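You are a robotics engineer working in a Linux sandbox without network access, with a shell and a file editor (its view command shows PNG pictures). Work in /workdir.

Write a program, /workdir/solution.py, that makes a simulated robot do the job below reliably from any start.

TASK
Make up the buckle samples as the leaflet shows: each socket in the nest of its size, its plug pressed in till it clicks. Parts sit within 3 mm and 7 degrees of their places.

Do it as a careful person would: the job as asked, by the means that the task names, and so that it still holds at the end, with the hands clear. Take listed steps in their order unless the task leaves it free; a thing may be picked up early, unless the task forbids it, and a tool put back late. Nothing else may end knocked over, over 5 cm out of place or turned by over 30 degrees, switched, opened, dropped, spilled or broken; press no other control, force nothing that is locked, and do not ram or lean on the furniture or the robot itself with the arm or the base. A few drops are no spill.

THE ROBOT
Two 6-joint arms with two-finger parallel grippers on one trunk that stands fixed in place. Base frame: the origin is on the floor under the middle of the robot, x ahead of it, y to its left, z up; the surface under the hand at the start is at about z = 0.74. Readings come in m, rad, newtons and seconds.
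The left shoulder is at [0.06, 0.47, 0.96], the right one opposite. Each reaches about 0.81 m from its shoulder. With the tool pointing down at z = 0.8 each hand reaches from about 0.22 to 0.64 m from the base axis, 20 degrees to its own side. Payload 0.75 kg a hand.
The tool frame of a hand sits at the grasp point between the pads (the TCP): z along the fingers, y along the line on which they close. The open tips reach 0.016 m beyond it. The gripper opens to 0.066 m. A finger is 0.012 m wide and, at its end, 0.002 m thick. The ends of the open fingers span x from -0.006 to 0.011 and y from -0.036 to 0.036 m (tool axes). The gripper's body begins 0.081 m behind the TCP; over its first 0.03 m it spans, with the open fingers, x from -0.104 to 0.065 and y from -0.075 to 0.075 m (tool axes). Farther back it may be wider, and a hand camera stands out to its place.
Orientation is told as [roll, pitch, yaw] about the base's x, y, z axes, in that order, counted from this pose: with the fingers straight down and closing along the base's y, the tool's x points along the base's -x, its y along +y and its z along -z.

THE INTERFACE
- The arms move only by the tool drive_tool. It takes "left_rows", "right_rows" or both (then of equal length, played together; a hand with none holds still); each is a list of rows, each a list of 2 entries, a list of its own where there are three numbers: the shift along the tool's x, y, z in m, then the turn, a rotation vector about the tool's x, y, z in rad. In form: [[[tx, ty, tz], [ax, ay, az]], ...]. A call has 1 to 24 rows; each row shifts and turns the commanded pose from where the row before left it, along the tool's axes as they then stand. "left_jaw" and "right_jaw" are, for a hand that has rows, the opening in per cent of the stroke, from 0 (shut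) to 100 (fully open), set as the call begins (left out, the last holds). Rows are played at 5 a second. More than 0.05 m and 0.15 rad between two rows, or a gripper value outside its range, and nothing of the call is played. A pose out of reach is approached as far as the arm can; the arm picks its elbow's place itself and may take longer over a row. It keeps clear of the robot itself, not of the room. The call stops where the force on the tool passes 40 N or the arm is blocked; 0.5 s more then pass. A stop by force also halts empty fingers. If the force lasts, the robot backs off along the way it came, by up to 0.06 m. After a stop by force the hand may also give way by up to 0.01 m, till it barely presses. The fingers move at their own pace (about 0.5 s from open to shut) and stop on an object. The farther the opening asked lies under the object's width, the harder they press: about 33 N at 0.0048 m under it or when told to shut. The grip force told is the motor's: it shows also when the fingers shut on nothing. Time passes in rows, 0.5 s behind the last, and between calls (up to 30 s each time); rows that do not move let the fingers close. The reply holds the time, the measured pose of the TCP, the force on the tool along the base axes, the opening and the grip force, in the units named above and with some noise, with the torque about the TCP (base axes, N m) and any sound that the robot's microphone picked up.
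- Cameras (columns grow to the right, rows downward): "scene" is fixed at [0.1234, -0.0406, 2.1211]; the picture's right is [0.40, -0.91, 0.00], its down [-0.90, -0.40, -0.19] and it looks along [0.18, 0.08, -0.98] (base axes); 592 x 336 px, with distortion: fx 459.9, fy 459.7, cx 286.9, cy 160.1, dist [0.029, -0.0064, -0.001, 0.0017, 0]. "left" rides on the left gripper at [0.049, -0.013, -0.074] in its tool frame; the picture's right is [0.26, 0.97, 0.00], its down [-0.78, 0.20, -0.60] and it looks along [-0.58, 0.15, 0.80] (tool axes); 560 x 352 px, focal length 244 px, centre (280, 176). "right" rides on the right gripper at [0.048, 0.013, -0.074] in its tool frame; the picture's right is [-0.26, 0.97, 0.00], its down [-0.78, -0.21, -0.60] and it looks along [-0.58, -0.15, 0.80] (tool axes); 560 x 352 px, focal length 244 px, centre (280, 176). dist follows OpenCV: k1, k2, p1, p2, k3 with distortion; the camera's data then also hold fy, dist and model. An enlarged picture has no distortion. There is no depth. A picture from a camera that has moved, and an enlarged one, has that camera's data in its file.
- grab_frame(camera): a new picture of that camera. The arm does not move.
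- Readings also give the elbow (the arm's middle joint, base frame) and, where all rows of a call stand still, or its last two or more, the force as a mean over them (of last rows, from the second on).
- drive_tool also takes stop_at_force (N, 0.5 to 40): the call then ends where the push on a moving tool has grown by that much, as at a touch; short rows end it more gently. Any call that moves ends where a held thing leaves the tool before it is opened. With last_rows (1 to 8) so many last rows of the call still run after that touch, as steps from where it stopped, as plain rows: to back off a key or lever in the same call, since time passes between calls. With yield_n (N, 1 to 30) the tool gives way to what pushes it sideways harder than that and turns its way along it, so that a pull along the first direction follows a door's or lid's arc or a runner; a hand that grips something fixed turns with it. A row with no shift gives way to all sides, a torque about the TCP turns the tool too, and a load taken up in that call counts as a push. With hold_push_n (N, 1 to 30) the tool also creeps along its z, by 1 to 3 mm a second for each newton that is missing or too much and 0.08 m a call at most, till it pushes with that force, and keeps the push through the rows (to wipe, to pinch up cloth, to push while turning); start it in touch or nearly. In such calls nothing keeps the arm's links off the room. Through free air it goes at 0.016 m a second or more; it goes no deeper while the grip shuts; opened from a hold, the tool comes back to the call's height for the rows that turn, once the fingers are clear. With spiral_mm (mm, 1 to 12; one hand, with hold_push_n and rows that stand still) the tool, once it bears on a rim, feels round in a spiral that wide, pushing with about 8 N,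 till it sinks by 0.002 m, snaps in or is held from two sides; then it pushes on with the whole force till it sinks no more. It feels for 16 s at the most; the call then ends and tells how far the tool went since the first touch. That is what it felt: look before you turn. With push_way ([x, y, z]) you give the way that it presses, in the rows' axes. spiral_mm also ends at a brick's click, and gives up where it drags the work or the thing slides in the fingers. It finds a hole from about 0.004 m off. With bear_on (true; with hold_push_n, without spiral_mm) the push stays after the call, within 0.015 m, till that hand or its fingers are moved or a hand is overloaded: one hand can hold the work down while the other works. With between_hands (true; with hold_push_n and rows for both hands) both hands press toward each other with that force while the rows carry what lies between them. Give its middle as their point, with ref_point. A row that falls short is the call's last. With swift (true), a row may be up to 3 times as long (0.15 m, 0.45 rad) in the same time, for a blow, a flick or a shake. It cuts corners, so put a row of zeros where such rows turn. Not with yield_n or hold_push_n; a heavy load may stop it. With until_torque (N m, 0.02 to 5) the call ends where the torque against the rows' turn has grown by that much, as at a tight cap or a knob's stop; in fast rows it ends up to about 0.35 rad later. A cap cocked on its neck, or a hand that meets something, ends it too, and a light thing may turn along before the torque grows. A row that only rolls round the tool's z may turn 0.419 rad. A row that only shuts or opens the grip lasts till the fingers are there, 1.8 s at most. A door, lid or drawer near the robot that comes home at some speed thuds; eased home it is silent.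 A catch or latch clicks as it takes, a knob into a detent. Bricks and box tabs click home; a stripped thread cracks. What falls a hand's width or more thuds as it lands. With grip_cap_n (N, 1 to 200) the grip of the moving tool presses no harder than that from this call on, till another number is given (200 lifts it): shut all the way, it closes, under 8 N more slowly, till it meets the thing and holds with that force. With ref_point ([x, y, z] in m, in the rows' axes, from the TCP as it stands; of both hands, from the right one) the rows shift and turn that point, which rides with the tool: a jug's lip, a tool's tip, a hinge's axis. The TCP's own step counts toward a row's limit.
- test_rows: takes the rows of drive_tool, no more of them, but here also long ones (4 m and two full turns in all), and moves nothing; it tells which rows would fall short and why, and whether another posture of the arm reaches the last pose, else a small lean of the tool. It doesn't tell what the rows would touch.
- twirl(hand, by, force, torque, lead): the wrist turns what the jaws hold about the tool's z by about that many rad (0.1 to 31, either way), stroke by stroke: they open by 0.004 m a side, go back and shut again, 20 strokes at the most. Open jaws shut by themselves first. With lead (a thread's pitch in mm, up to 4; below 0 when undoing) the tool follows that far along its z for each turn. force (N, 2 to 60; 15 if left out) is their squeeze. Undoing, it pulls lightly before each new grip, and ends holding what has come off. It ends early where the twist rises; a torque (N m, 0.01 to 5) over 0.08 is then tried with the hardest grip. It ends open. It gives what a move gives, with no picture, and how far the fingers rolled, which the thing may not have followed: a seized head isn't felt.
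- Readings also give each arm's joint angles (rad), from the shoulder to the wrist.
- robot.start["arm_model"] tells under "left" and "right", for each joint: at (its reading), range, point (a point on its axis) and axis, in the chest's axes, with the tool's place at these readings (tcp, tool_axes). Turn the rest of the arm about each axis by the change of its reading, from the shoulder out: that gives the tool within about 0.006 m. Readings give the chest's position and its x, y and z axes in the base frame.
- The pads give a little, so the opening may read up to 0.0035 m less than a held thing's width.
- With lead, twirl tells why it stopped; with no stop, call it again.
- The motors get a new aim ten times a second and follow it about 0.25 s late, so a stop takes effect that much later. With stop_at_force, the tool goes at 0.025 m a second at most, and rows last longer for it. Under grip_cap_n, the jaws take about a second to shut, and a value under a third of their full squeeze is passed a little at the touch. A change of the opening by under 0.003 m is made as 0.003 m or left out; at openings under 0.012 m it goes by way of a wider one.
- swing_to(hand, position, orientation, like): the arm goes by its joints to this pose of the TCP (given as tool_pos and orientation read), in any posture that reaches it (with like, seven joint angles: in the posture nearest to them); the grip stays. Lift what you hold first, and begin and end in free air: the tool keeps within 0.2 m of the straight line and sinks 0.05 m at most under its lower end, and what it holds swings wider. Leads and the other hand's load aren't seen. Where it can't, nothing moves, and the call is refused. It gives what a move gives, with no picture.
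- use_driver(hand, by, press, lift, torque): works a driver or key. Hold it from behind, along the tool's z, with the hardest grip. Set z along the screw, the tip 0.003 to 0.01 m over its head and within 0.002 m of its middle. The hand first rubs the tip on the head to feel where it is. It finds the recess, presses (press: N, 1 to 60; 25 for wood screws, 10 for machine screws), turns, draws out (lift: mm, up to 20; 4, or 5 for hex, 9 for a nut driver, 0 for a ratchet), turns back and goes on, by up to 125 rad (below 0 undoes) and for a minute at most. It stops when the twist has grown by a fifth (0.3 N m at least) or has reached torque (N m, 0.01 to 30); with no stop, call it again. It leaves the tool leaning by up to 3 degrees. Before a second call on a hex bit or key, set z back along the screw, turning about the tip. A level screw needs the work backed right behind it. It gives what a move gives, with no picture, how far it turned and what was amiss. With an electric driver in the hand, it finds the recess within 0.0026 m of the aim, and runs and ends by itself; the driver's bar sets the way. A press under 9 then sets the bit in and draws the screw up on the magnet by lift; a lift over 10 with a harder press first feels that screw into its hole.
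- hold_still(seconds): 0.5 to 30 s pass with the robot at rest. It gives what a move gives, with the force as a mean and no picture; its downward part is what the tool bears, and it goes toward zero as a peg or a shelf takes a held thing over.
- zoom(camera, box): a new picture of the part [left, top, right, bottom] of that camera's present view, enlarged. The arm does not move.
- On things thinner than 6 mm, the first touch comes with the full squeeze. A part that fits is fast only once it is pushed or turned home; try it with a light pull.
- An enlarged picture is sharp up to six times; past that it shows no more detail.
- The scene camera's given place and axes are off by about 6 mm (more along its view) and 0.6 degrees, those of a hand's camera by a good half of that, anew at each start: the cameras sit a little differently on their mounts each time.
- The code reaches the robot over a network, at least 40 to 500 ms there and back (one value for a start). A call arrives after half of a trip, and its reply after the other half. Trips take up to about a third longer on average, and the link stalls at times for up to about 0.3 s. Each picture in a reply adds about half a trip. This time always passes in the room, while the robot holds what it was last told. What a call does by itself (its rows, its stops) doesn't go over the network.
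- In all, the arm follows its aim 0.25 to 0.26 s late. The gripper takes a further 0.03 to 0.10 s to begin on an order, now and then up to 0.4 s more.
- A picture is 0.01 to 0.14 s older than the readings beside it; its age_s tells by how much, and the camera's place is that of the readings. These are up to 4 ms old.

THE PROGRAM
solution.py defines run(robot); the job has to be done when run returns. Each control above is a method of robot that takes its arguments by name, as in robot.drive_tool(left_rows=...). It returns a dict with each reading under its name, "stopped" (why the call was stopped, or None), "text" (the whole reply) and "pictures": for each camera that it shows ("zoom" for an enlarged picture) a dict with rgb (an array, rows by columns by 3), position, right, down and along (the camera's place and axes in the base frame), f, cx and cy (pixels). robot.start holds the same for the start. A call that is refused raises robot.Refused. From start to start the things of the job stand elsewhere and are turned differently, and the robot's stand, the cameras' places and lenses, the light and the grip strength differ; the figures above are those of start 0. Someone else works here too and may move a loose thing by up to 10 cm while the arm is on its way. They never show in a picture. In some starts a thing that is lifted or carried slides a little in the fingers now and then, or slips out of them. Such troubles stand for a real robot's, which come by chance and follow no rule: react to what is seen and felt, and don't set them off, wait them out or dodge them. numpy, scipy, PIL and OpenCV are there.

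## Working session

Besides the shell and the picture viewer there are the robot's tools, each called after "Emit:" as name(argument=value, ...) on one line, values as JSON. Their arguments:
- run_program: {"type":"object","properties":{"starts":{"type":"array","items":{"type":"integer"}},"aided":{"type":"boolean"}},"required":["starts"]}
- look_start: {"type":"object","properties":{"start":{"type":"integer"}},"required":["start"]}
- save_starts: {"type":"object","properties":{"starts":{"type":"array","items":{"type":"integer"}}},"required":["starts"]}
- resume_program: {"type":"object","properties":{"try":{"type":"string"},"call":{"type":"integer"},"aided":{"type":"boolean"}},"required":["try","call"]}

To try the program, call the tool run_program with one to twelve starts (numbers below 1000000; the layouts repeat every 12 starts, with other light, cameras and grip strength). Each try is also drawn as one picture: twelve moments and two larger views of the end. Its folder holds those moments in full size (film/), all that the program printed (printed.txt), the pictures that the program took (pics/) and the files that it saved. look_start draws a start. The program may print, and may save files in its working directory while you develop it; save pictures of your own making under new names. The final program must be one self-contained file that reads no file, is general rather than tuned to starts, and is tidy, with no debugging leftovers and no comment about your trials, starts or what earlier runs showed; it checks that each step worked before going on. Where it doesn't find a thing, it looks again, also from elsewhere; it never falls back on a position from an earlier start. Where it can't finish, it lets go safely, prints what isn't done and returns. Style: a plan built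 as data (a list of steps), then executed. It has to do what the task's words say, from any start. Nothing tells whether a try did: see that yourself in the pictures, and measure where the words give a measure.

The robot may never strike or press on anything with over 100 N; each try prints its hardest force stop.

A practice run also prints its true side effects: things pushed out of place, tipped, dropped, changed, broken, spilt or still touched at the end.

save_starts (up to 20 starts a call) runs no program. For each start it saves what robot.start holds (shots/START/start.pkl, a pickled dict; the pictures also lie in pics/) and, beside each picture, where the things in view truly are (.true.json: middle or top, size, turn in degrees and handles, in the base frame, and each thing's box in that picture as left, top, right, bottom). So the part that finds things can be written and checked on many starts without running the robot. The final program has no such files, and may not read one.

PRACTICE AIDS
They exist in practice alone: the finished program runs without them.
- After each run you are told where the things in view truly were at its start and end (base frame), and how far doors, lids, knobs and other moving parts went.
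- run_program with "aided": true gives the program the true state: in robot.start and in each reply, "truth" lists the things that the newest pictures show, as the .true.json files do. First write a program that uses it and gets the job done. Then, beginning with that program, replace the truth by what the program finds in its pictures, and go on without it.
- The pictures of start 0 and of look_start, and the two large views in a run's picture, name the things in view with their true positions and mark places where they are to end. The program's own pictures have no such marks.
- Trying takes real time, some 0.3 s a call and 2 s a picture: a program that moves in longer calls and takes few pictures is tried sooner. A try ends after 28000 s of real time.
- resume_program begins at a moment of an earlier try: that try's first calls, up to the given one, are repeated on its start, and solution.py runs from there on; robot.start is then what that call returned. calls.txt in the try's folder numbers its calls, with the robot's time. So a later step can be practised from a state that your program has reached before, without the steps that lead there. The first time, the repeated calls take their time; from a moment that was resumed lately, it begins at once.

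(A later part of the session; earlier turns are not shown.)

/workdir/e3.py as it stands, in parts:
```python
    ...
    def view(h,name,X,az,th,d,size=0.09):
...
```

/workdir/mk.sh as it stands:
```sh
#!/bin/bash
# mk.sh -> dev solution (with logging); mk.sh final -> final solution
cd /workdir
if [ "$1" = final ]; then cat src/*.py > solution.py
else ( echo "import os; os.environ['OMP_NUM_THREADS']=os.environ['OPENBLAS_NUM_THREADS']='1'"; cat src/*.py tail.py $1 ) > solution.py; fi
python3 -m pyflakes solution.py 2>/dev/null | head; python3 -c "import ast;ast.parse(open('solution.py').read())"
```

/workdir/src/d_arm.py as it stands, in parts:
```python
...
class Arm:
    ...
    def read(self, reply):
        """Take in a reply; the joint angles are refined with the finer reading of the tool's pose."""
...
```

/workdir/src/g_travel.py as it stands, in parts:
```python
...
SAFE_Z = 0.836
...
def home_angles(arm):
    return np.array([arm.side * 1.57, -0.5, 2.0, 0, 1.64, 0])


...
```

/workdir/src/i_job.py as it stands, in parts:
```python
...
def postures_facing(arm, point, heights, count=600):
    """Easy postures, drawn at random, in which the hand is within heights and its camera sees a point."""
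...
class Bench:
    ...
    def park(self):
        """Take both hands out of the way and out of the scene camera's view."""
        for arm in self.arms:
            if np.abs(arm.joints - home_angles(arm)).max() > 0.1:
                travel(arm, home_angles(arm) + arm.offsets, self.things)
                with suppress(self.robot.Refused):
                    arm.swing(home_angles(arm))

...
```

```bash
cd /workdir && cat src/f_plan.py src/h_survey.py
```

```text
# ------------------------------------------------------------------ room for the hand

HAND_BOXES = (((-20, 29), (-75, 75), (-97, -70)), ((29, 66), (-25, 25), (-95, -68)),
              ((-117, 15), (-25, 25), (-135, -93)), ((-30, 30), (-30, 30), (-220, -135)))


def box_skin(box, spacing):
    grid = np.array(list(product(*(np.linspace(a, b, 2 + int((b - a) / spacing)) for a, b in box))))
    return grid[np.any((grid == np.min(box, axis=1)) | (grid == np.max(box, axis=1)), axis=1)]


HAND_BODY = np.vstack([box_skin(box, spacing) for box, spacing in zip(HAND_BOXES, (13, 13, 16, 40))])


@lru_cache(maxsize=None)
def hand_points(opening, coarse=False):
    """Points on the hand, in the tool's axes, and the room that each should have."""
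    backs = (0, 66) if coarse else np.arange(0, 80, 6)
    points = []
    for side, outer, back in product((-1, 1), (0, 1), backs):
        far, near = (finger_corner(side, near, outer, min(back, 60), opening / MM) for near in (0, 1))
        near[0] += np.clip(back - 48, 0, 14) * 0.65
        points += list(np.linspace(far, near, 2 if coarse else 2 + back // 16) - [0, 0, max(back - 60, 0)])
    body = np.vstack([box_corners(*box) for box in HAND_BOXES]) if coarse else HAND_BODY
    points = np.vstack([points, body]) * MM
    return points, 0.8 * MM + 0.05 * (PAD[2] - points[:, 2])


def box_distance(points, thing):
    outside = np.abs(apply(inv(thing.pose), points)) - thing.shape.size / 2
    return np.linalg.norm(outside.clip(0), axis=-1) + outside.max(axis=-1).clip(None, 0)


def room_left(poses, points, room, things):
    """The least distance, beyond the room wanted, from points riding on poses to the things."""
    cloud = np.einsum("nij,pj->npi", poses[:, :3, :3], points) + poses[:, None, :3, 3]
    low, high = cloud.min(axis=(0, 1)), cloud.max(axis=(0, 1))
    least = np.inf
    for thing in things:
        corners = apply(thing.pose, thing.shape.corners)
        if np.all(corners.max(axis=0) > low - 0.03) and np.all(corners.min(axis=0) < high + 0.03):
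            least = min(least, np.min(box_distance(cloud, thing) - room))
    return least


def lowest(poses, points):
    return np.min(poses[..., 2, :3] @ points.T, axis=-1) + poses[..., 2, 3]


# ------------------------------------------------------------------ choosing grasps

Grasp = namedtuple("Grasp", "pose width cost final")
Pick = namedtuple("Pick", "arm grasp opening cost")
HALF_TURN = pose(rot(2, np.pi))
RISE = 0.045
FACE_COST, DETOUR_COST = 0.3, 2.0


def grasps_of(part):
    """Ways to hold a part, as tool poses in its axes. Only the final ones serve to put it in its place."""
    size, plug = part.shape.size, part.kind == "plug"
    x, y, z = size / 2
    spots = [(0, (0, 0, z - (12 if plug else 5) * MM), 0.0, True), (1, (0, 0, z - 10 * MM), FACE_COST, True),
             (1, (x - 6 * MM, 0, z - 6 * MM), 1.5, False), (1, (6 * MM - x, 0, z - 6 * MM), 1.5, False),
             (2, (0, 0, 0), 3.0, False)]
    if plug:
        spots += [(2, (side * (x - 5 * MM) / 2, 0, 0), 3.3, False) for side in (-1, 1)]
    else:
        spots += [(0, (0, 0, 11 * MM - z), 1.0, False), (1, (0, 0, 13 * MM - z), 1.0, False)]
    grasps = []
    for (axis, spot, cost, final), angle, flip in product(spots, np.arange(0, 360, 5) * DEG, (-1, 1)):
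        closing, along = np.eye(3)[axis] * flip, rot(axis, angle) @ np.eye(3)[axis - 1]
        R = np.c_[np.cross(closing, along), closing, along]
        depth = 3 * MM
        if abs(along[1]) > 0.45:
            depth = min(depth, (y - 1.3 * MM - 4.9 * MM * abs(R[1, 0])) / abs(along[1]))
        if axis == 2 or along @ unit(np.array(spot)) < 0.88:
            grasps.append(Grasp(pose(R, spot + along * depth - R @ PAD), size[axis], cost, final and along[2] < 0.3))
    return grasps


def skewed(grasp, part, angle):
    """The grasp turned about the vertical, for parts that are hard to get at."""
    spot = apply(grasp.pose, PAD)
    turn = Rotation.from_rotvec(part.pose[2, :3] * angle).as_matrix()
    width = grasp.width / np.cos(angle) + 14 * MM * abs(np.tan(angle))
    return Grasp(pose(turn, spot - turn @ spot) @ grasp.pose, width, grasp.cost + 1.5 + 6 * abs(angle), False)


def strain(arm, tools, exact=False):
    """How awkward tool poses are for the arm: infinite if it cannot be there, above them and behind them."""
    points, room = hand_points(FULL_OPENING, coarse=True)
    cost = np.full(len(tools), np.inf)
    able = np.all(tools[:, 2, :3] @ points.T + tools[:, 2, 3:] - room > TABLE_Z, axis=1)
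    tools = tools[able]
    q = arm.inverse(np.array([tools, shifted(tools, RISE * UP), tools @ pose(p=(0, 0, -0.04))]))
    with np.errstate(invalid="ignore"):
        steady = np.all(np.abs(q - q[0]) < 1.2, axis=(0, 2))
        stretch = (30 * (0.7 - q[0, :, 2]).clip(0) ** 2 + 25 * (0.55 - q[:, :, 4].min(axis=0)).clip(0) ** 2
                   + 200 * (q[0, :, 1] - 1.12).clip(0) ** 2)
        load = (2 if exact else 1) * stretch + 0.1 * q[0, :, 3] ** 2 + 0.05 * q[0, :, 5] ** 2 + 1 + tools[:, 2, 2]
    cost[able] = np.where(arm.allows(q).all(axis=0) & steady, load, np.inf)
    return cost


def crowding(tool, opening, things):
    """Cost of the things around the hand at a pose, on its way in and on its way up."""
    poses = [tool @ pose(p=(0, 0, -back)) for back in (0, 0.02, 0.04)] + [shifted(tool, RISE * UP / 2)]
    left = room_left(np.array(poses), *hand_points(round(opening, 3)), things)
    return np.inf if left < 0 else 200 * max(0.0, 0.005 - left)


def entry(tool, width, things):
    """The best opening with which to reach in for a part, and its cost."""
    opening = min(FULL_OPENING, width + 12 * MM)
    cost = crowding(tool, opening, things) + 200 * (width + 12 * MM - opening)
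    if cost > 1 and opening > width + 8 * MM:
        cost, opening = min((cost, opening), (crowding(tool, width + 6 * MM, things) + 1.2, width + 6 * MM))
    return opening, cost if opening > width + 4 * MM else np.inf


def spare_places(part, things):
    """Poses on free bits of the table in which a part can wait for another grasp, with their costs."""
    spots = np.array(list(product(np.arange(0.26, 0.47, 0.04), np.arange(-0.28, 0.37, 0.04), [TABLE_Z + 0.005])))
    free = np.min([box_distance(spots, thing) for thing in things], axis=0)
    order = [k for k in np.argsort(np.hypot(spots[:, 0] - 0.34, spots[:, 1]) - 2 * free.clip(0, 0.09))
             if free[k] > np.linalg.norm(part.shape.size[::2]) / 2 + 0.012][:36]
    stances = [(rot(0, side * np.pi / 2), part.shape.size[1], 1.0) for side in (-1, 1)]
    if part.kind == "socket":
        stances.append((np.eye(3), part.shape.size[2], 0.0))
    places = [(pose(rot(2, yaw * DEG) @ R, (*spots[k, :2], TABLE_Z + height / 2)), cost + 20 * max(0, 0.09 - free[k]))
              for k in order for R, height, cost in stances for yaw in range(0, 360, 15)]
    return np.array([T for T, _ in places]), np.array([cost for _, cost in places])


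class Planner:
    """Chooses how to take a part to its goal among the other things, by way of a spare place if need be."""

    def __init__(self, arms, part, goal, things, failed=()):
        self.arms, self.part, self.goal, self.failed = arms, part, goal, failed
        self.things = [thing for thing in things if thing is not part and thing.pose is not None]
        self.grasps = grasps_of(part)
        self.finals = [(arm, grasp, self.ending(arm, grasp.pose, grasp.width)[0] + self.price(arm, grasp))
                       for arm in arms for grasp in self.grasps if grasp.final]
        self.finals = [final for final in self.finals if np.isfinite(final[2])]
        self.places = None

    def price(self, arm, grasp):
        """A grasp costs more for each like it that has failed."""
        axes = np.abs(grasp.pose[:3, 1:3])
        return grasp.cost + sum(np.exp(-np.sum((axes - np.abs(old.grasp.pose[:3, 1:3])) ** 2) / 0.1)
                                for old in self.failed if old.arm is arm)

    def ending(self, arm, hold, width):
        """Cost of bringing the part to its goal with the tool at a pose in the part's axes, and which way round."""
        goals = np.array([self.goal, self.goal @ HALF_TURN])
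        costs = strain(arm, goals @ hold, exact=True)
        for k in np.flatnonzero(np.isfinite(costs)):
            costs[k] += max(crowding(goals[k] @ hold, min(FULL_OPENING, width + more), self.things)
                            for more in (-MM, 6 * MM))
        return costs.min(), goals[np.argmin(costs)]

    def direct(self, T, limit=np.inf):
        """The best pick with which the part goes from a pose straight to its goal."""
        best = Pick(None, None, None, limit)
        for arm in self.arms:
            finals = [final for final in self.finals if final[0] is arm]
            holds = np.array([grasp.pose for _, grasp, _ in finals]).reshape(-1, 4, 4)
            costs = strain(arm, T @ holds) + [cost for *_, cost in finals]
            for k in np.argsort(costs)[:40]:
                if costs[k] < best.cost:
                    opening, cost = entry(T @ holds[k], finals[k][1].width, self.things)
                    if costs[k] + cost < best.cost:
                        best = Pick(arm, finals[k][1], opening, costs[k] + cost)
        return best

    def parking(self, arm, hold, width, tries=40):
        """Cost of the best spare place for the part when held so, the way on from there included, and that place."""
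        if self.places is None:
            self.places, extra = spare_places(self.part, self.things)
            onward = [strain(other, self.places @ grasp.pose) + cost for other, grasp, cost in self.finals]
            self.extra, self.onward = extra, np.min(onward + [np.full(len(extra), 12.0)], axis=0)
            self.checked = {}
        own = strain(arm, self.places @ hold) + self.extra
        best = np.inf, None
        for k in np.argsort(own + self.onward)[:tries]:
            if own[k] + self.onward[k] < best[0]:
                cost = own[k] + crowding(self.places[k] @ hold, min(FULL_OPENING, width + 10 * MM), self.things)
                if cost + self.onward[k] < best[0]:
                    if k not in self.checked:
                        self.checked[k] = self.direct(self.places[k], 12.0).cost
                    best = min(best, (cost + self.checked[k], self.places[k]), key=lambda item: item[0])
        return best

    def fetch(self, limit=np.inf):
        """The best pick with which the part goes to a spare place."""
        grasps = self.grasps + [skewed(grasp, self.part, angle * DEG)
                                for grasp in self.grasps for angle in (-30, -20, -10, 10, 20, 30)]
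        tools = self.part.pose @ np.array([grasp.pose for grasp in grasps])
        costs = np.array([strain(arm, tools) + [self.price(arm, grasp) for grasp in grasps] for arm in self.arms])
        least = min([cost for *_, cost in self.finals] + [12.0])
        best, tried = Pick(None, None, None, limit), 0
        for a, k in zip(*np.unravel_index(np.argsort(costs, axis=None), costs.shape)):
            if costs[a, k] + least >= best.cost or tried > (25 if best.arm else 150):
                break
            opening, cost = entry(tools[k], grasps[k].width, self.things)
            if costs[a, k] + cost + least < best.cost:
                if room_left(tools[k:k + 1], *hand_points(round(opening, 3)), [self.part]) > -1.5 * MM:
                    tried += 1
                    cost += costs[a, k] + self.parking(self.arms[a], grasps[k].pose, grasps[k].width, 20)[0]
                    if cost < best.cost:
                        best = Pick(self.arms[a], grasps[k], opening, cost)
        return best

    def pick(self):
        """The best pick of all; its arm is None if there is none."""
        direct = self.direct(self.part.pose)
        fetch = self.fetch(direct.cost - DETOUR_COST)
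        if not fetch.arm:
            return direct
        return fetch._replace(grasp=fetch.grasp._replace(final=False), cost=fetch.cost + DETOUR_COST)


# ------------------------------------------------------------------ the view from above

AREA = np.array([[0.19, 0.80], [-0.58, 0.62]])
GRAIN, LEVEL = 1.0 * MM, 0.76
HUES = {"red": (-22, 30), "wood": (-68, -22), "green": (-150, -68), "blue": (70, 175)}
PLUG_STANDS_OUT = 28 * MM
LEAFLET_LEAN = 30 * DEG


def lens(f, centre):
    return np.array([[f, 0, centre[0]], [0, f, centre[1]], [0, 0, 1]])


def tiled_pictures(robot, camera):
    """A camera's whole picture, then enlarged tiles of it that cover the work area."""
    size = np.array(robot.start["pictures"][camera]["rgb"].shape[1::-1])
    pictures = [robot.zoom(camera=camera, box=[0, 0, *size.tolist()])["pictures"]["zoom"]]
    whole = View(pictures[0], camera_pose(pictures[0]))
    pixels = whole.project(list(product(*(np.linspace(*span, 25) for span in AREA), [LEVEL])))[0]
    pixels = pixels[whole.contains(pixels)]
    tile = np.round(size * np.clip(GRAIN * whole.f / (whole.T[2, 3] - LEVEL), 0.2, 1))

    def starts(values, axis):
        low, high = values.min(), max(values.min(), values.max() - tile[axis])
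        count = int(np.ceil((high - low) / (0.95 * tile[axis]) - 0.15)) + 1
        return np.unique(np.linspace(low, high, count).clip(0, size[axis] - tile[axis]).round())

    for top in starts(pixels[:, 1], 1):
        for left in starts(pixels[np.abs(pixels[:, 1] - top - tile[1] / 2) <= tile[1] / 2, 0], 0):
            box = [int(v) for v in (left, top, left + tile[0], top + tile[1])]
            pictures.append(robot.zoom(camera=camera, box=box)["pictures"]["zoom"])
    return pictures


def against_mat(image, shown):
    """Logarithm of a picture's colours over the mat's, which is fitted as a smooth surface."""
    logs = np.log(image + 4)
    v, u = np.mgrid[-1:1:len(image[::12]) * 1j, -1:1:len(image[0, ::12]) * 1j]
    terms = np.dstack([u ** 0, u, v, u * u, u * v, v * v])
    mat = np.median(logs[shown][::29], axis=0)
    for limit in (0.25, 0.15, 0.12):
        off = logs[::12, ::12] - mat
        near = shown[::12, ::12] & (np.abs(off).max(axis=2) < limit) & (np.ptp(off, axis=2) < 0.1)
        mat = terms @ np.linalg.lstsq(terms[near], logs[::12, ::12][near], rcond=None)[0]
    return logs - cv2.resize(np.float32(mat), image.shape[1::-1])


class Overview(View):
    """Pictures from one place joined into one that looks straight down, with its colours sorted."""

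    def __init__(self, pictures, correction):
        eye = (correction @ camera_pose(pictures[0]))[:3, 3]
        f, centre = (eye[2] - LEVEL) / GRAIN, (AREA[::-1, 1] - eye[1::-1]) / GRAIN
        down, size = np.array([[0, -1, 0], [-1, 0, 0], [0, 0, -1.0]]), np.diff(AREA)[::-1, 0] / GRAIN
        whole = joined = None
        for picture in pictures:
            H = (lens(picture["f"], (picture["cx"] - 0.5, picture["cy"] - 0.5))
                 @ (correction @ camera_pose(picture))[:3, :3].T @ down @ inv(lens(f, centre)))
            layer = cv2.warpPerspective(cv2.cvtColor(picture["rgb"], cv2.COLOR_RGB2RGBA), H,
                                        size.round().astype(int), flags=cv2.INTER_LINEAR | cv2.WARP_INVERSE_MAP)
            inside, layer = layer[..., 3] == 255, layer[..., :3]
            if whole is None:
                whole, joined, shown = layer, layer.copy(), inside
            elif inside.any():
                gain = np.median((whole[inside][::13] + 1.0) / (layer[inside][::13] + 1.0), axis=0)
                joined[inside] = (layer[inside] * gain).clip(0, 255)
        joined[~shown] = np.median(joined[shown][::29], axis=0)
        super().__init__(dict(rgb=joined, f=f, cx=centre[0] + 0.5, cy=centre[1] + 0.5), pose(down, eye))
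        red, green, blue = np.moveaxis(against_mat(self.smooth, shown), 2, 0)
        warm, cold, light = red - green, blue - green, (red + green + blue) / 3
        vivid, hue = np.hypot(warm, cold) > 0.25, np.arctan2(cold, warm) / DEG
        self.masks = {name: vivid & (hue > low) & (hue <= high) for name, (low, high) in HUES.items()}
        self.masks["black"] = ~vivid & (light < -0.55)
        self.masks["white"] = shown & ~vivid & (light >= -0.55) & (2 * warm - cold + 0.5 * light.clip(0) > 0.19)
        self.dark = self.masks["black"] | (light < -0.7)

    def on_level(self, pixels, z):
        rays = self.ray(pixels)
        return self.T[:3, 3] + rays * (z - self.T[2, 3]) / rays[..., 2:]

    def blobs(self, mask, least, most, close=3):
        """Outlines of the patches of a mask whose area in square millimetres is within bounds, largest first."""
        mask = cv2.morphologyEx(mask.astype(np.uint8), cv2.MORPH_OPEN, np.ones((2, 2), np.uint8))
        mask = cv2.morphologyEx(mask, cv2.MORPH_CLOSE, np.ones((close, close), np.uint8))
        outlines = cv2.findContours(mask, cv2.RETR_EXTERNAL, cv2.CHAIN_APPROX_SIMPLE)[0]
        return sorted((o for o in outlines if least < cv2.contourArea(o) * (GRAIN / MM) ** 2 < most),
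                      key=cv2.contourArea, reverse=True)

    def silhouette(self, shape, T, floor=TABLE_Z, border=5):
        """Mask of what stands out over a floor, and the pixel at its upper left."""
        hulls = [self.project(np.maximum(apply(T, hull), (-9, -9, floor)))[0] for hull in shape.hulls]
        corner = np.floor(np.vstack(hulls).min(axis=0)).astype(int) - border
        mask = np.zeros(np.ceil(np.vstack(hulls).max(axis=0) - corner + border).astype(int)[::-1], np.uint8)
        for hull in hulls:
            cv2.fillConvexPoly(mask, cv2.convexHull(np.int32((hull - corner) * 8)), 1, shift=3)
        return mask, corner

    def paint(self, colour, unknown):
        """Votes of the pixels for a thing of this colour: for one that covers them, and for one next to them."""
        own = np.float32(self.masks[colour] & ~unknown)
        votes = np.where(unknown, 0, np.maximum(2 * own - 1, 1.4 * self.dark - 1))
        return np.dstack([votes, -0.6 * own]).astype(np.float32)

    def match(self, votes, shape, T, floor, slide):
        """How well a shape covers its colour when slid by up to so many pixels, and the slid pose."""
        mask, corner = self.silhouette(shape, T, floor)
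        kernel = np.float32(np.dstack([mask, cv2.dilate(mask, np.ones((9, 9), np.uint8)) - mask]) / mask.sum())
        rows, columns = (np.arange(corner[k] - slide, corner[k] + mask.shape[1 - k] + slide)
                         .clip(0, self.size[k] - 1) for k in (1, 0))
        _, best, _, at = cv2.minMaxLoc(cv2.matchTemplate(votes[np.ix_(rows, columns)], kernel, cv2.TM_CCORR))
        pixel = self.project(T[:3, 3])[0] + at - slide
        return best, pose(T[:3, :3], self.on_level(pixel, T[2, 3]))

    def covered_by(self, things, grow):
        mask = np.zeros(self.rgb.shape[:2], np.uint8)
        for thing in things:
            pixels = self.project(apply(thing.pose, thing.shape.corners))[0]
            cv2.fillConvexPoly(mask, cv2.convexHull(np.int32(pixels.round())), 1)
        return cv2.dilate(mask, np.ones((2 * grow + 1,) * 2, np.uint8)) > 0


def find_block(view, shape, colour, height_mm=0.3):
    """Fits of a block to the large patches of its colour, best first."""
    votes, fits = view.paint(colour, np.zeros(view.rgb.shape[:2], bool)), []
    area = shape.size[0] * shape.size[1] / MM ** 2
    for outline in view.blobs(view.masks[colour], 0.5 * area, 3 * area):
        middle = view.on_level(cv2.minAreaRect(outline)[0], TABLE_Z + shape.size[2] / 2)
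        sides = np.diff(cv2.boxPoints(cv2.minAreaRect(outline)), axis=0)
        along = max(sides, key=np.linalg.norm)
        cover, T = max((view.match(votes, shape, pose(rot(2, np.arctan2(*along) + turn * DEG), middle), TABLE_Z, 50)
                        for turn in range(-16, 17, 4)), key=lambda item: item[0])
        if cover > 0.3:
            fit = max((search_pose(shape, [view], U, level_doubt(U, 2, 2, height_mm), tries=4, keep=1)
                       for U in (T, T @ HALF_TURN)), key=lambda fit: fit.score)
            fits.append(fit._replace(score=fit.score + cover))
    return sorted(fits, key=lambda fit: -fit.score)


def find_leaflet(view, leaflet, fixture):
    """Stand the leaflet on the near edge of the largest white patch, and tell what it covers."""
    covered = np.zeros(view.rgb.shape[:2], np.uint8)
    for outline in view.blobs(view.masks["white"] & ~view.covered_by([fixture], 4), 6000, np.inf, 9)[:1]:
        cv2.fillConvexPoly(covered, cv2.convexHull(outline), 1)
        corners = view.on_level(cv2.convexHull(outline)[:, 0], TABLE_Z)
        a, b = max(zip(corners, np.roll(corners, 1, axis=0)),
                   key=lambda ends: abs(ends[0][1] - ends[1][1]) * (max(ends[0][0], ends[1][0]) < AREA[0, 1] - 0.02))
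        along = (a - b) * np.sign(a[1] - b[1])
        foot = pose(rot(2, np.arctan2(-along[0], along[1])) @ rot(1, LEAFLET_LEAN), (a + b) / 2)
        leaflet.pose = foot @ pose(p=leaflet.shape.size * (0.5, 0, 0.5))
    return covered > 0


def stances(part, view, pixel, blocks):
    """Ways in which a part may rest at a pixel: its poses, the height of its floor and how unusual each is."""
    flat, on_edge, upside_down = rot(0, np.pi / 2), rot(1, np.pi / 2), rot(0, np.pi)
    ways = [(flat, 360, 0.0), (on_edge, 360, 0.1), (upside_down, 180, 0.3), (np.eye(3), 180, 0.0)]
    for R, turns, unusual in ways:
        height = np.abs(R[2]) @ part.shape.size
        floor, base = TABLE_Z, None
        for block in blocks:
            top = TABLE_Z + block.shape.size[2]
            spot = view.on_level(pixel, top + min(height, PLUG_STANDS_OUT) / 2)
            if box_distance(np.r_[spot[:2], top - 0.008], block) < -0.004:
                floor, base = top, block.name
        z = floor + height / 2
        if part.kind == "plug" and R[2, 2] > 0.9:
            if base != "plug holder":
                continue
            z = floor + PLUG_STANDS_OUT - height / 2
        elif base:
            unusual += 0.1
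        for yaw in range(0, turns, 12):
            yield pose(rot(2, yaw * DEG) @ R, view.on_level(pixel, z)), floor, unusual


def find_parts(view, parts, blocks, unknown):
    """Give each of the parts, which share a colour, the pose on a patch of its own that fits best."""
    votes, found = view.paint(parts[0].colour, unknown), []
    for outline in view.blobs(view.masks[parts[0].colour] & ~unknown, 90, 7000, 5)[:6]:
        if not view.contains(outline[:, 0]).all():
            continue
        pixel = np.array(cv2.minAreaRect(outline)[0])
        slide = 10 + int(np.sqrt(cv2.contourArea(outline)) / 3)
        for part in parts:
            matches = [(*view.match(votes, part.shape, T, floor, slide), floor, unusual)
                       for T, floor, unusual in stances(part, view, pixel, blocks)]
            tried = []
            for cover, T, floor, unusual in sorted(matches, key=lambda item: item[3] - item[0]):
                if cover > 0.05 and len(tried) < 8 and all(gap(T, U)[1] > 20 * DEG for U in tried):
                    tried.append(T)
                    fit = fit_pose(part.shape, [view], T, T, level_doubt(T, 2, 6), floor_cover(floor), (2, 1.5, 1.2))
                    cover = view.match(votes, part.shape, fit.pose, floor, 1)[0]
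                    found.append((cover + fit.score - unusual, part, fit.pose))
    taken = []
    for merit, part, T in sorted(found, key=lambda item: -item[0]):
        if merit > 0.85 and part.pose is None and all(gap(T, U)[0] > 0.02 for U in taken):
            part.pose, part.doubt = T, level_doubt(T, 3, 5, 0.5, 0.2 if T[2, 3] < 0.77 else 1)
            taken.append(T)


def floor_cover(floor):
    """Everything under a level, as a solid that hides."""
    return [np.array([[0, 0, 1, 0.002 - floor]])]
```

```bash
cd /workdir && cat src/i_job.py
```

```text
# ------------------------------------------------------------------ the job

SEEN_WELL = 0.5
PAD_FRAME = pose(p=PAD)
NEAR_PADS = np.array([1.2 * MM] * 3 + [0.02] * 3)
NEAR_MOUTH = np.array([1.0 * MM, 1.0 * MM, 2.0 * MM, 0.02, 0.02, 0.015])
AHEAD_OF_PADS = [100, 0, 440, 214]
SLANT = 5 * DEG
AIMS = MM * np.array([(0, 0), (0, 0), (0, 1), (0, -1), (1.2, 0), (-1.2, 0), (0, 2), (0, -2), (1, 1), (-1, -1)])


def back_from(T, distance):
    return T @ pose(p=(0, 0, -distance))


def postures_facing(arm, point, heights, count=600):
    """Easy postures, drawn at random, in which the hand is within heights and its camera sees a point."""
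    rng = np.random.default_rng(1)
    bearing = np.arctan2(*(point - arm.shoulder)[1::-1])
    q = rng.uniform((bearing - 0.3, -0.2, 0.7, -0.9, 0.5, -2.2), (bearing + 0.3, 1.0, 2.0, 0.9, 1.7, 2.2), (30 * count, 6))
    tools = arm.forward(q)
    low = lowest(tools, hand_points(FULL_OPENING, coarse=True)[0])
    sight = unit(point - (tools @ arm.mount)[:, :3, 3])
    ahead = np.sum(sight * (tools @ arm.mount @ pose(rot(0, 0.25)))[:, :3, 2], axis=1)
    return q[(low > heights[0]) & (low < heights[1]) & (ahead > 0.95) & (sight[:, 2] < -0.6) & (tools[:, 0, 3] < 0.6)][:count]


class Bench:
    """The two arms, the things on the table and the ways of handling them."""

    def __init__(self, robot):
        self.robot = robot
        self.arms = [Arm(robot, hand) for hand in HANDS]
        self.fixture = Thing("fixture", fixture_shape())
        self.leaflet = Thing("leaflet", block_shape((40, 460, 320), []))
        self.holders = [Thing(kind + " holder", holder_shape(kind)) for kind in ("socket", "plug")]
        self.parts = {f"{colour} {kind}": Thing(f"{colour} {kind}", shape(colour)) for colour in WEBBING
                      for kind, shape in (("socket", socket_shape), ("plug", plug_shape))}
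        self.seated = set()
        self.failed = {part: [] for part in self.parts.values()}
        self.correction = np.eye(4)
        self.surveyor = None

    @property
    def things(self):
        everything = [self.fixture, self.leaflet, *self.holders, *self.parts.values()]
        return [thing for thing in everything if thing.pose is not None]

    def goal(self, part):
        """The pose in which a part belongs."""
        floor = (FIXTURE_SIZE[2] / 2 - NEST_DEPTH) * MM
        rise = part.shape.size[2] / 2
        if part.kind == "plug":
            rise = self.socket_of(part).shape.size[2] + HEAD * MM - rise
        return self.fixture.pose @ pose(p=(nest_centres()[part.colour] * MM, NEST_LINE * MM, floor + rise))

    def socket_of(self, part):
        return self.parts[part.colour + " socket"]

    def planner(self, part):
        return Planner(self.arms, part, self.goal(part), self.things, self.failed[part])

    # -- looking from above

    def park(self):
        """Take both hands out of the way and out of the scene camera's view."""
        for arm in self.arms:
            if np.abs(arm.joints - home_angles(arm)).max() > 0.1:
                travel(arm, home_angles(arm) + arm.offsets, self.things)
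                with suppress(self.robot.Refused):
                    arm.swing(home_angles(arm))

    def take_stock(self, view):
        """Find in a view from above whatever has no pose yet."""
        for holder in self.holders:
            fits = find_block(view, holder.shape, "wood") if holder.pose is None else []
            if fits and fits[0].score > 1.1:
                holder.pose = fits[0].pose
        blocks = [block for block in [self.fixture, *self.holders] if block.pose is not None]
        known = [part for part in self.parts.values() if part.pose is not None]
        unknown = find_leaflet(view, self.leaflet, self.fixture) | view.covered_by(known, 2)
        for colour in WEBBING:
            sought = [part for part in self.parts.values() if part.colour == colour and part.pose is None]
            if sought:
                find_parts(view, sought, blocks, unknown | (colour == "white") & view.covered_by([self.fixture], 1))

    def survey(self):
        """Look afresh where the loose things are."""
        self.park()
        for thing in {*self.holders, *self.parts.values()} - self.seated:
            thing.pose = None
        self.take_stock(Overview(tiled_pictures(self.robot, "scene"), self.correction))

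    # -- looking from the hands

    def covers(self, arm, target):
        """Solids, in the tool's axes, that may hide a thing from the hand's camera."""
        solids = fingers_shape(arm.opening / MM).solids
        if arm.held and arm.held.part is not target:
            solids = solids + placed(arm.held.part.shape.solids, arm.held.pose)
        if target.pose is not None:
            solids = solids + [thing.box(arm.tool) for thing in self.things if thing not in (target, self.leaflet)
                               and box_distance(thing.centre, target) < 0.06 + thing.shape.size.max() / 2
                               and (target is not self.fixture or thing.kind != "holder")]
        return solids

    def see(self, arm, thing, box=None, learn=True):
        """The pose of a thing as the hand's camera shows it, or None if it is not there."""
        expected = seen, _, doubt = self.surveyor.expect(arm, thing)
        border = 0.008 + 3 * np.sqrt(np.diag(doubt)[:3].max())
        view = arm.look(picture_box(arm, apply(seen, thing.shape.corners), border) if box is None else box)
        fit = search_pose(thing.shape, [view], seen, doubt, self.covers(arm, thing))
        if fit.score < (0.8 if thing is self.fixture else 1) * SEEN_WELL or fit.count < 50:
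            return None
        if learn:
            self.surveyor.learn(expected, fit)
        return arm.tool @ fit.pose

    def see_held(self, arm, fresh=False):
        """Find how the part sits in the fingers. Unless freshly taken it is thought to have moved
        only where that fits the picture clearly better."""
        part, T, grasp = arm.held
        view = arm.look(picture_box(arm, apply(T, part.shape.corners), 0.012))
        covers = self.covers(arm, part)
        fit = search_pose(part.shape, [view], T, doubt_about(T, PAD_FRAME, (1.2, 0.4, 1.2), (1.5, 3, 1.5)), covers) \
            if fresh else fit_pose(part.shape, [view], T, T, doubt_about(T, PAD_FRAME, 0.4, (0.5, 1.5, 0.5)), covers)
        if fit.score < 0.68:
            wide = search_pose(part.shape, [view], T, doubt_about(T, PAD_FRAME, (4, 0.6, 4), (4, 12, 4)), covers, 48)
            fit = wide if wide.score > fit.score + 0.08 else fit
        if fit.score < 0.3:
            raise Setback(f"the {part.name} is not in the hand as it should be")
        arm.held = Grip(part, fit.pose, grasp)

    def see_mouth(self, arm, part):
        """The pose in which the held part belongs, from where its nest or its socket is now seen."""
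        fixture = self.see(arm, self.fixture, AHEAD_OF_PADS)
        goal = self.goal(part) if fixture is None else fixture @ inv(self.fixture.pose) @ self.goal(part)
        if part.kind == "socket":
            return goal
        socket = self.socket_of(part)
        upright = goal @ inv(self.goal(part)) @ self.goal(socket)
        T = inv(arm.tool) @ upright @ inv(self.goal(socket)) @ socket.pose
        view = arm.look(picture_box(arm, apply(T, socket.shape.corners), 0.008))
        fit = search_pose(socket.shape, [view], T, nested_doubt(socket), self.covers(arm, socket))
        if fit.score > SEEN_WELL and fit.count > 50:
            T = fit.pose
        mouth = apply(arm.tool @ T, socket.shape.size * (0, 0, 0.5))
        return shifted(goal, mouth - apply(upright, socket.shape.size * (0, 0, 0.5)))

    # -- handling

    def reach_for(self, part, pick):
        """Bring the open hand over a part and find it from there."""
        arm = pick.arm
        for other in self.arms:
            if other is not arm:
                travel_home = np.abs(other.joints - home_angles(other)).max() > 0.1
                if travel_home:
                    self.park()
        high = lookout(arm, back_from(part.pose @ pick.grasp.pose, 0.04), part.centre, self.things)
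        travel(arm, arm.inverse(high), self.things, **arm.jaws(FULL_OPENING))
        self.locate(arm, part)

    def locate(self, arm, part):
        T = self.see(arm, part)
        if T is None:
            raise Setback(f"the {part.name} is no longer where it was")
        part.pose, part.doubt = T, level_doubt(T, 1, 1, 0.5, 0.5)

    def take(self, part, pick):
        """Grip a part, lift it and see how it sits."""
        arm, grasp = pick.arm, pick.grasp
        self.failed[part].append(pick)
        self.reach_for(part, pick)
        arm.glide(*(back_from(part.pose @ grasp.pose, back) for back in (0.04, 0.022)), step=0.01, **arm.jaws(pick.opening))
        self.locate(arm, part)
        tool = part.pose @ grasp.pose
        for back in (0.012, 0):
            arm.glide(back_from(tool, back), step=4 * MM)
            arm.home_in(back_from(tool, back), PAD_FRAME, NEAR_PADS, 3)
        if gap(tool, arm.tool)[0] > 4 * MM:
            raise Setback(f"the {arm.hand} hand did not get round the {part.name}")
        hold = inv(arm.tool) @ part.pose
        arm.set_jaws(0, 5)
        if not -4 * MM < arm.opening - part.shape.size[np.argmax(np.abs(hold[1, :3]))] < 12 * MM:
            raise Setback(f"the {arm.hand} hand missed the {part.name}")
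        hold[1, 3] -= apply(hold, apply(grasp.pose, PAD))[1]
        arm.held, part.pose = Grip(part, hold, grasp), None
        arm.glide(shifted(arm.tool, RISE * UP), step=5 * MM)
        self.see_held(arm, fresh=True)

    def carry(self, arm, tool):
        """Take what the hand holds over the other things and down to a tool pose."""
        travel(arm, arm.inverse(raised(arm, tool)), self.things)
        arm.glide(tool, step=0.01)
        if arm.opening < 3 * MM:
            raise Setback(f"the {arm.held.part.name} slipped out")

    def let_go(self, arm, room):
        arm.held = None
        arm.set_jaws(arm.opening + room)
        arm.glide(back_from(arm.tool, 0.035), step=6 * MM)

    def set_down(self, arm):
        """Put the held part on a free bit of the table from which it can go on."""
        part, _, grasp = arm.held
        place = self.planner(part).parking(arm, grasp.pose, grasp.width)[1]
        if place is None:
            raise Setback(f"there is no place for the {part.name}")

        def lowered(height):
            tool = place @ inv(arm.held.pose)
            if not arm.allows(arm.inverse(np.array([tool, shifted(tool, RISE * UP)]))).all():
                tool = place @ grasp.pose
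            return shifted(tool, UP * (TABLE_Z + height - lowest(tool, outline_of(arm, False)[0])))

        self.carry(arm, lowered(0.02))
        with suppress(Setback):
            self.see_held(arm)
        arm.glide(lowered(0.006), step=4 * MM)
        arm.glide(lowered(-2.5 * MM), step=2 * MM, free=False)
        self.let_go(arm, 14 * MM)

    def insert(self, arm):
        """Feed the held part into its nest or socket and push it home. It goes in on a slant,
        sliding over the rim until its lower edge meets the far wall."""
        part, hold, grasp = arm.held
        cost, goal = self.planner(part).ending(arm, grasp.pose, grasp.width)
        depth = part.shape.size[2] - HEAD * MM if part.kind == "plug" else NEST_DEPTH * MM
        foot = pose(p=part.shape.size * (0, 0, -0.5))
        to_mouth = inv(self.goal(part)) @ goal @ foot @ pose(p=(0, 0, depth))
        mouth = self.goal(part) @ to_mouth

        def tool(x, y, z, slant):
            return mouth @ pose(rot(0, slant), (x, y, z)) @ inv(arm.held.pose @ foot)

        def miss():
            return (inv(mouth) @ arm.tool @ arm.held.pose @ foot)[:3, 3]

        side = min((-1, 1), key=lambda way: slant_cost(arm, tool(0, 0, 0, -way * SLANT), tool(0, 0, -depth, -way * SLANT / 2), self.things))
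        slant = -side * SLANT
        self.carry(arm, tool(0, 0, 0.02, slant))
        self.see_held(arm)
        mouth = self.see_mouth(arm, part) @ to_mouth
        arm.clicked = False
        for x, y in AIMS:
            y0 = y - side * 1.5 * MM
            arm.glide(tool(x, y0, 7 * MM, slant), step=4 * MM)
            self.see_held(arm)
            mouth = self.see_mouth(arm, part) @ to_mouth
            arm.home_in(tool(x, y0, 4 * MM, slant), arm.held.pose @ foot, NEAR_MOUTH, 3)
            slide = np.r_[np.zeros(4), np.arange(1, 11) / 10, np.ones(4)]
            heights = np.r_[2, 0.5, -1, -1.5, np.linspace(-1.8, -4.5, 10), -5.5, -6.5, -7.5, -8.5] * MM
            arm.follow(arm.inverse(np.array([tool(x, y0 + side * 3.5 * MM * share, z, slant) for share, z in zip(slide, heights)])),
                       forces=[mouth[:3, :3] @ (0, 2 * side * share, -3 * min(1, 3 * share)) for share in slide])
            x, y, z = miss()
            if z < -4 * MM and max(abs(x), abs(y)) < 4.5 * MM:
                break
            arm.glide(tool(x, y, 7 * MM, slant), step=3 * MM)
        else:
            raise Setback(f"the {part.name} did not go in")
        y /= 2
        arm.follow(arm.line([tool(x, y, z - 2 * MM, 0), tool(x, y, min(z - 3 * MM, -depth), 0)], 2.5 * MM), forces=-4 * UP)
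        for force in (10,) if part.kind == "socket" else range(10, 36, 5):
            if arm.clicked:
                break
            aim = arm.inverse(tool(x, y, miss()[2] - 2 * MM, 0))
            arm.follow([aim] * 4, forces=np.outer(force - np.array([4, 2, 0, 0]), -UP))
        home = arm.clicked if part.kind == "plug" else miss()[2] < 4.5 * MM - depth
        arm.ease(-2 * UP)
        if not home:
            raise Setback(f"the {part.name} did not go home")
        self.let_go(arm, 8 * MM)
        self.confirm(arm, part, goal)

    def confirm(self, arm, part, goal):
        """See that a part which was let go stands where it belongs."""
        part.pose, part.doubt = goal, nested_doubt(part, self.socket_of(part))
        self.see(arm, self.fixture, AHEAD_OF_PADS)
        T = self.see(arm, part, learn=False)
        if T is None or gap(T, goal)[0] > 4.5 * MM:
            raise Setback(f"the {part.name} is not in its place")
        lean = np.clip(pose_step(inv(goal) @ T)[3], -0.06, 0.06) if part.kind == "socket" else 0
        pivot = pose(p=(0, 0, NEST_DEPTH * MM / 2 - part.shape.size[2] / 2))
        part.pose = goal @ pivot @ pose(rot(0, lean)) @ inv(pivot)
        self.seated.add(part)

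    def recover(self):
        """After a setback: put down what is still held, and clear the hands."""
        for arm in self.arms:
            if arm.held and arm.opening > 3 * MM:
                with suppress(Setback, self.robot.Refused):
                    arm.glide(shifted(arm.tool, RISE * UP), step=5 * MM)
                    self.set_down(arm)
            if np.abs(arm.joints - home_angles(arm)).max() > 0.1:
                with suppress(Setback, self.robot.Refused):
                    self.let_go(arm, 8 * MM)

    # -- the steps of the plan

    def find_fixture(self):
        for arm in self.arms:
            with suppress(self.robot.Refused):
                arm.swing(home_angles(arm))
        self.park()
        pictures = tiled_pictures(self.robot, "scene")
        fits = find_block(Overview(pictures, np.eye(4)), self.fixture.shape, "white", 10)
        if not fits or fits[0].score < 0.9:
            raise Setback("the fixture is not in view")
        shown = fits[0].pose
        self.fixture.pose = shifted(shown, UP * (TABLE_Z + self.fixture.shape.size[2] / 2 - shown[2, 3]))
        self.fixture.doubt = level_doubt(shown, 11, 0.7, 0.3, 0.1)
        self.correction = self.fixture.pose @ inv(shown)
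        self.take_stock(Overview(pictures, self.correction))
        self.surveyor = Surveyor(self.arms, self.fixture)

    def calibrate(self):
        """Let each hand see the fixture from several postures, to learn the errors of its joint readings."""
        before = self.fixture.pose
        for arm in self.arms:
            ends = apply(self.fixture.pose, [(-0.08, 0, 0), (0, 0, 0), (0.08, 0, 0)])
            point = min(ends, key=lambda end: np.linalg.norm(end - arm.shoulder))
            postures = list(postures_facing(arm, point, (SAFE_Z + 0.005, SAFE_Z + 0.05), 80))
            seen = 0
            while seen < 3:
                if not postures:
                    raise Setback(f"the {arm.hand} hand cannot find the fixture")
                gains = [np.linalg.slogdet(self.surveyor.leverage(arm, q, self.fixture)[2])[1] for q in postures]
                travel(arm, postures.pop(int(np.argmax(gains))), self.things, **arm.jaws(FULL_OPENING))
                if not seen:
                    calibrate_mount(arm)
                seen += self.see(arm, self.fixture, [0, 0, *HAND_PICTURE]) is not None
            self.park()
        self.surveyor.pin_fixture()
        self.correction = self.fixture.pose @ inv(before) @ self.correction

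    def seat(self, name):
        """Bring a part to its place, by way of other grasps if one will not do."""
        part = self.parts[name]
        for _ in range(4):
            self.survey()
            if part.pose is None:
                raise Setback(f"the {name} is not in view")
            pick = self.planner(part).pick()
            if not pick.arm:
                raise Setback(f"the {name} cannot be gripped")
            self.take(part, pick)
            self.failed[part].pop()
            if pick.grasp.final:
                self.failed[part].append(pick)
                return self.insert(pick.arm)
            self.set_down(pick.arm)
        raise Setback(f"the {name} did not come into the right grasp")


def nested_doubt(part, socket=None):
    """Covariance of a part in its nest, where it can lean a little."""
    below = part.shape.size[2] / 2 if part.kind == "socket" else socket.shape.size[2] + HEAD * MM - part.shape.size[2] / 2
    return doubt_about(np.eye(4), pose(p=(0, 0, NEST_DEPTH * MM / 2 - below)), 0.5, (2.5, 0.6, 0.6))


def slant_cost(arm, upper, lower, things):
    """How awkward two tool poses are."""
    tools = np.array([upper, lower])
    left = room_left(tools, *hand_points(round(arm.opening, 3)), things)
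    return min(50, strain(arm, tools, exact=True).sum()) + 2000 * max(0, 0.002 - left)


# ------------------------------------------------------------------ the plan

Step = namedtuple("Step", "action arguments words")
ATTEMPTS = 6


def make_plan():
    plan = [Step("find_fixture", (), "finding the fixture"), Step("calibrate", (), "calibrating the arms")]
    for colour in WEBBING:
        plan += [Step("seat", (colour + " socket",), f"the {colour} socket into the {WEBBING[colour]} mm nest"),
                 Step("seat", (colour + " plug",), f"the {colour} plug into its socket")]
    return plan + [Step("park", (), "clearing the hands")]


def run(robot):
    bench, plan = Bench(robot), make_plan()
    while plan:
        for _ in range(ATTEMPTS):
            try:
                getattr(bench, plan[0].action)(*plan[0].arguments)
                break
            except (Setback, robot.Refused) as setback:
                print(f"Setback at {plan[0].words}: {setback}.")
                bench.recover()
        else:
            with suppress(Setback, robot.Refused):
                bench.park()
            print("Not done: " + "; ".join(step.words for step in plan) + ".")
            return
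        print(f"Done: {plan.pop(0).words}.")
```

```bash
cd /workdir && cat t7.py && python3 - <<'E'
import re
s=open('src/i_job.py').read()
s=s.replace("def postures_facing(arm, point, heights, count=600):","def postures_facing(arm, point, heights, count=80):")
s=s.replace("(30 * count, 6))","(30000, 6))")
s=s.replace("(SAFE_Z + 0.005, SAFE_Z + 0.05), 80))","(SAFE_Z + 0.005, SAFE_Z + 0.05)))")
s=s.replace("""        for other in self.arms:
            if other is not arm:
                travel_home = np.abs(other.joints - home_angles(other)).max() > 0.1
                if travel_home:
                    self.park()
""","""        self.park(but=arm)
""")
s=s.replace('''    def park(self):
        """Take both hands out of the way and out of the scene camera's view."""
        for arm in self.arms:
            if np.abs(arm.joints - home_angles(arm)).max() > 0.1:''','''    def park(self, but=None):
        """Take the hands out of the way and out of the scene camera's view."""
        for arm in self.arms:
            if arm is not but and np.abs(arm.joints - home_angles(arm)).max() > 0.1:''')
open('src/i_job.py','w').write(s)
E
./mk.sh; python3 t7.py | tail -8
```

```text
from x import *
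import types
for st in (0,1,8):
    rb=types.SimpleNamespace(start=pickle.load(open(f'shots/{st}/start.pkl','rb'))); F=fixture_at(Y0.get(st,0))
    for h in HANDS:
        arm=Arm(rb,h); ends = apply(F.pose, [(-0.08, 0, 0), (0, 0, 0), (0.08, 0, 0)]); point = min(ends, key=lambda end: np.linalg.norm(end - arm.shoulder))
        q=postures_facing(arm,point,(SAFE_Z+0.005,SAFE_Z+0.05),80); print(st,h,len(q),np.linalg.norm(arm.forward(q)[:,:3,3]-point,axis=1).round(2)[:12])
0 left 80 [0.22 0.16 0.15 0.19 0.17 0.17 0.22 0.18 0.15 0.21 0.16 0.18]
0 right 80 [0.22 0.19 0.17 0.17 0.22 0.18 0.15 0.15 0.16 0.18 0.16 0.13]
1 left 80 [0.24 0.17 0.17 0.18 0.18 0.19 0.16 0.16 0.23 0.22 0.17 0.19]
1 right 80 [0.19 0.17 0.16 0.16 0.17 0.2  0.18 0.14 0.18 0.16 0.17 0.12]
8 left 80 [0.16 0.14 0.16 0.18 0.16 0.14 0.18 0.17 0.16 0.17 0.14 0.18]
8 right 80 [0.17 0.24 0.24 0.18 0.18 0.21 0.24 0.19 0.23 0.23 0.23 0.18]
```

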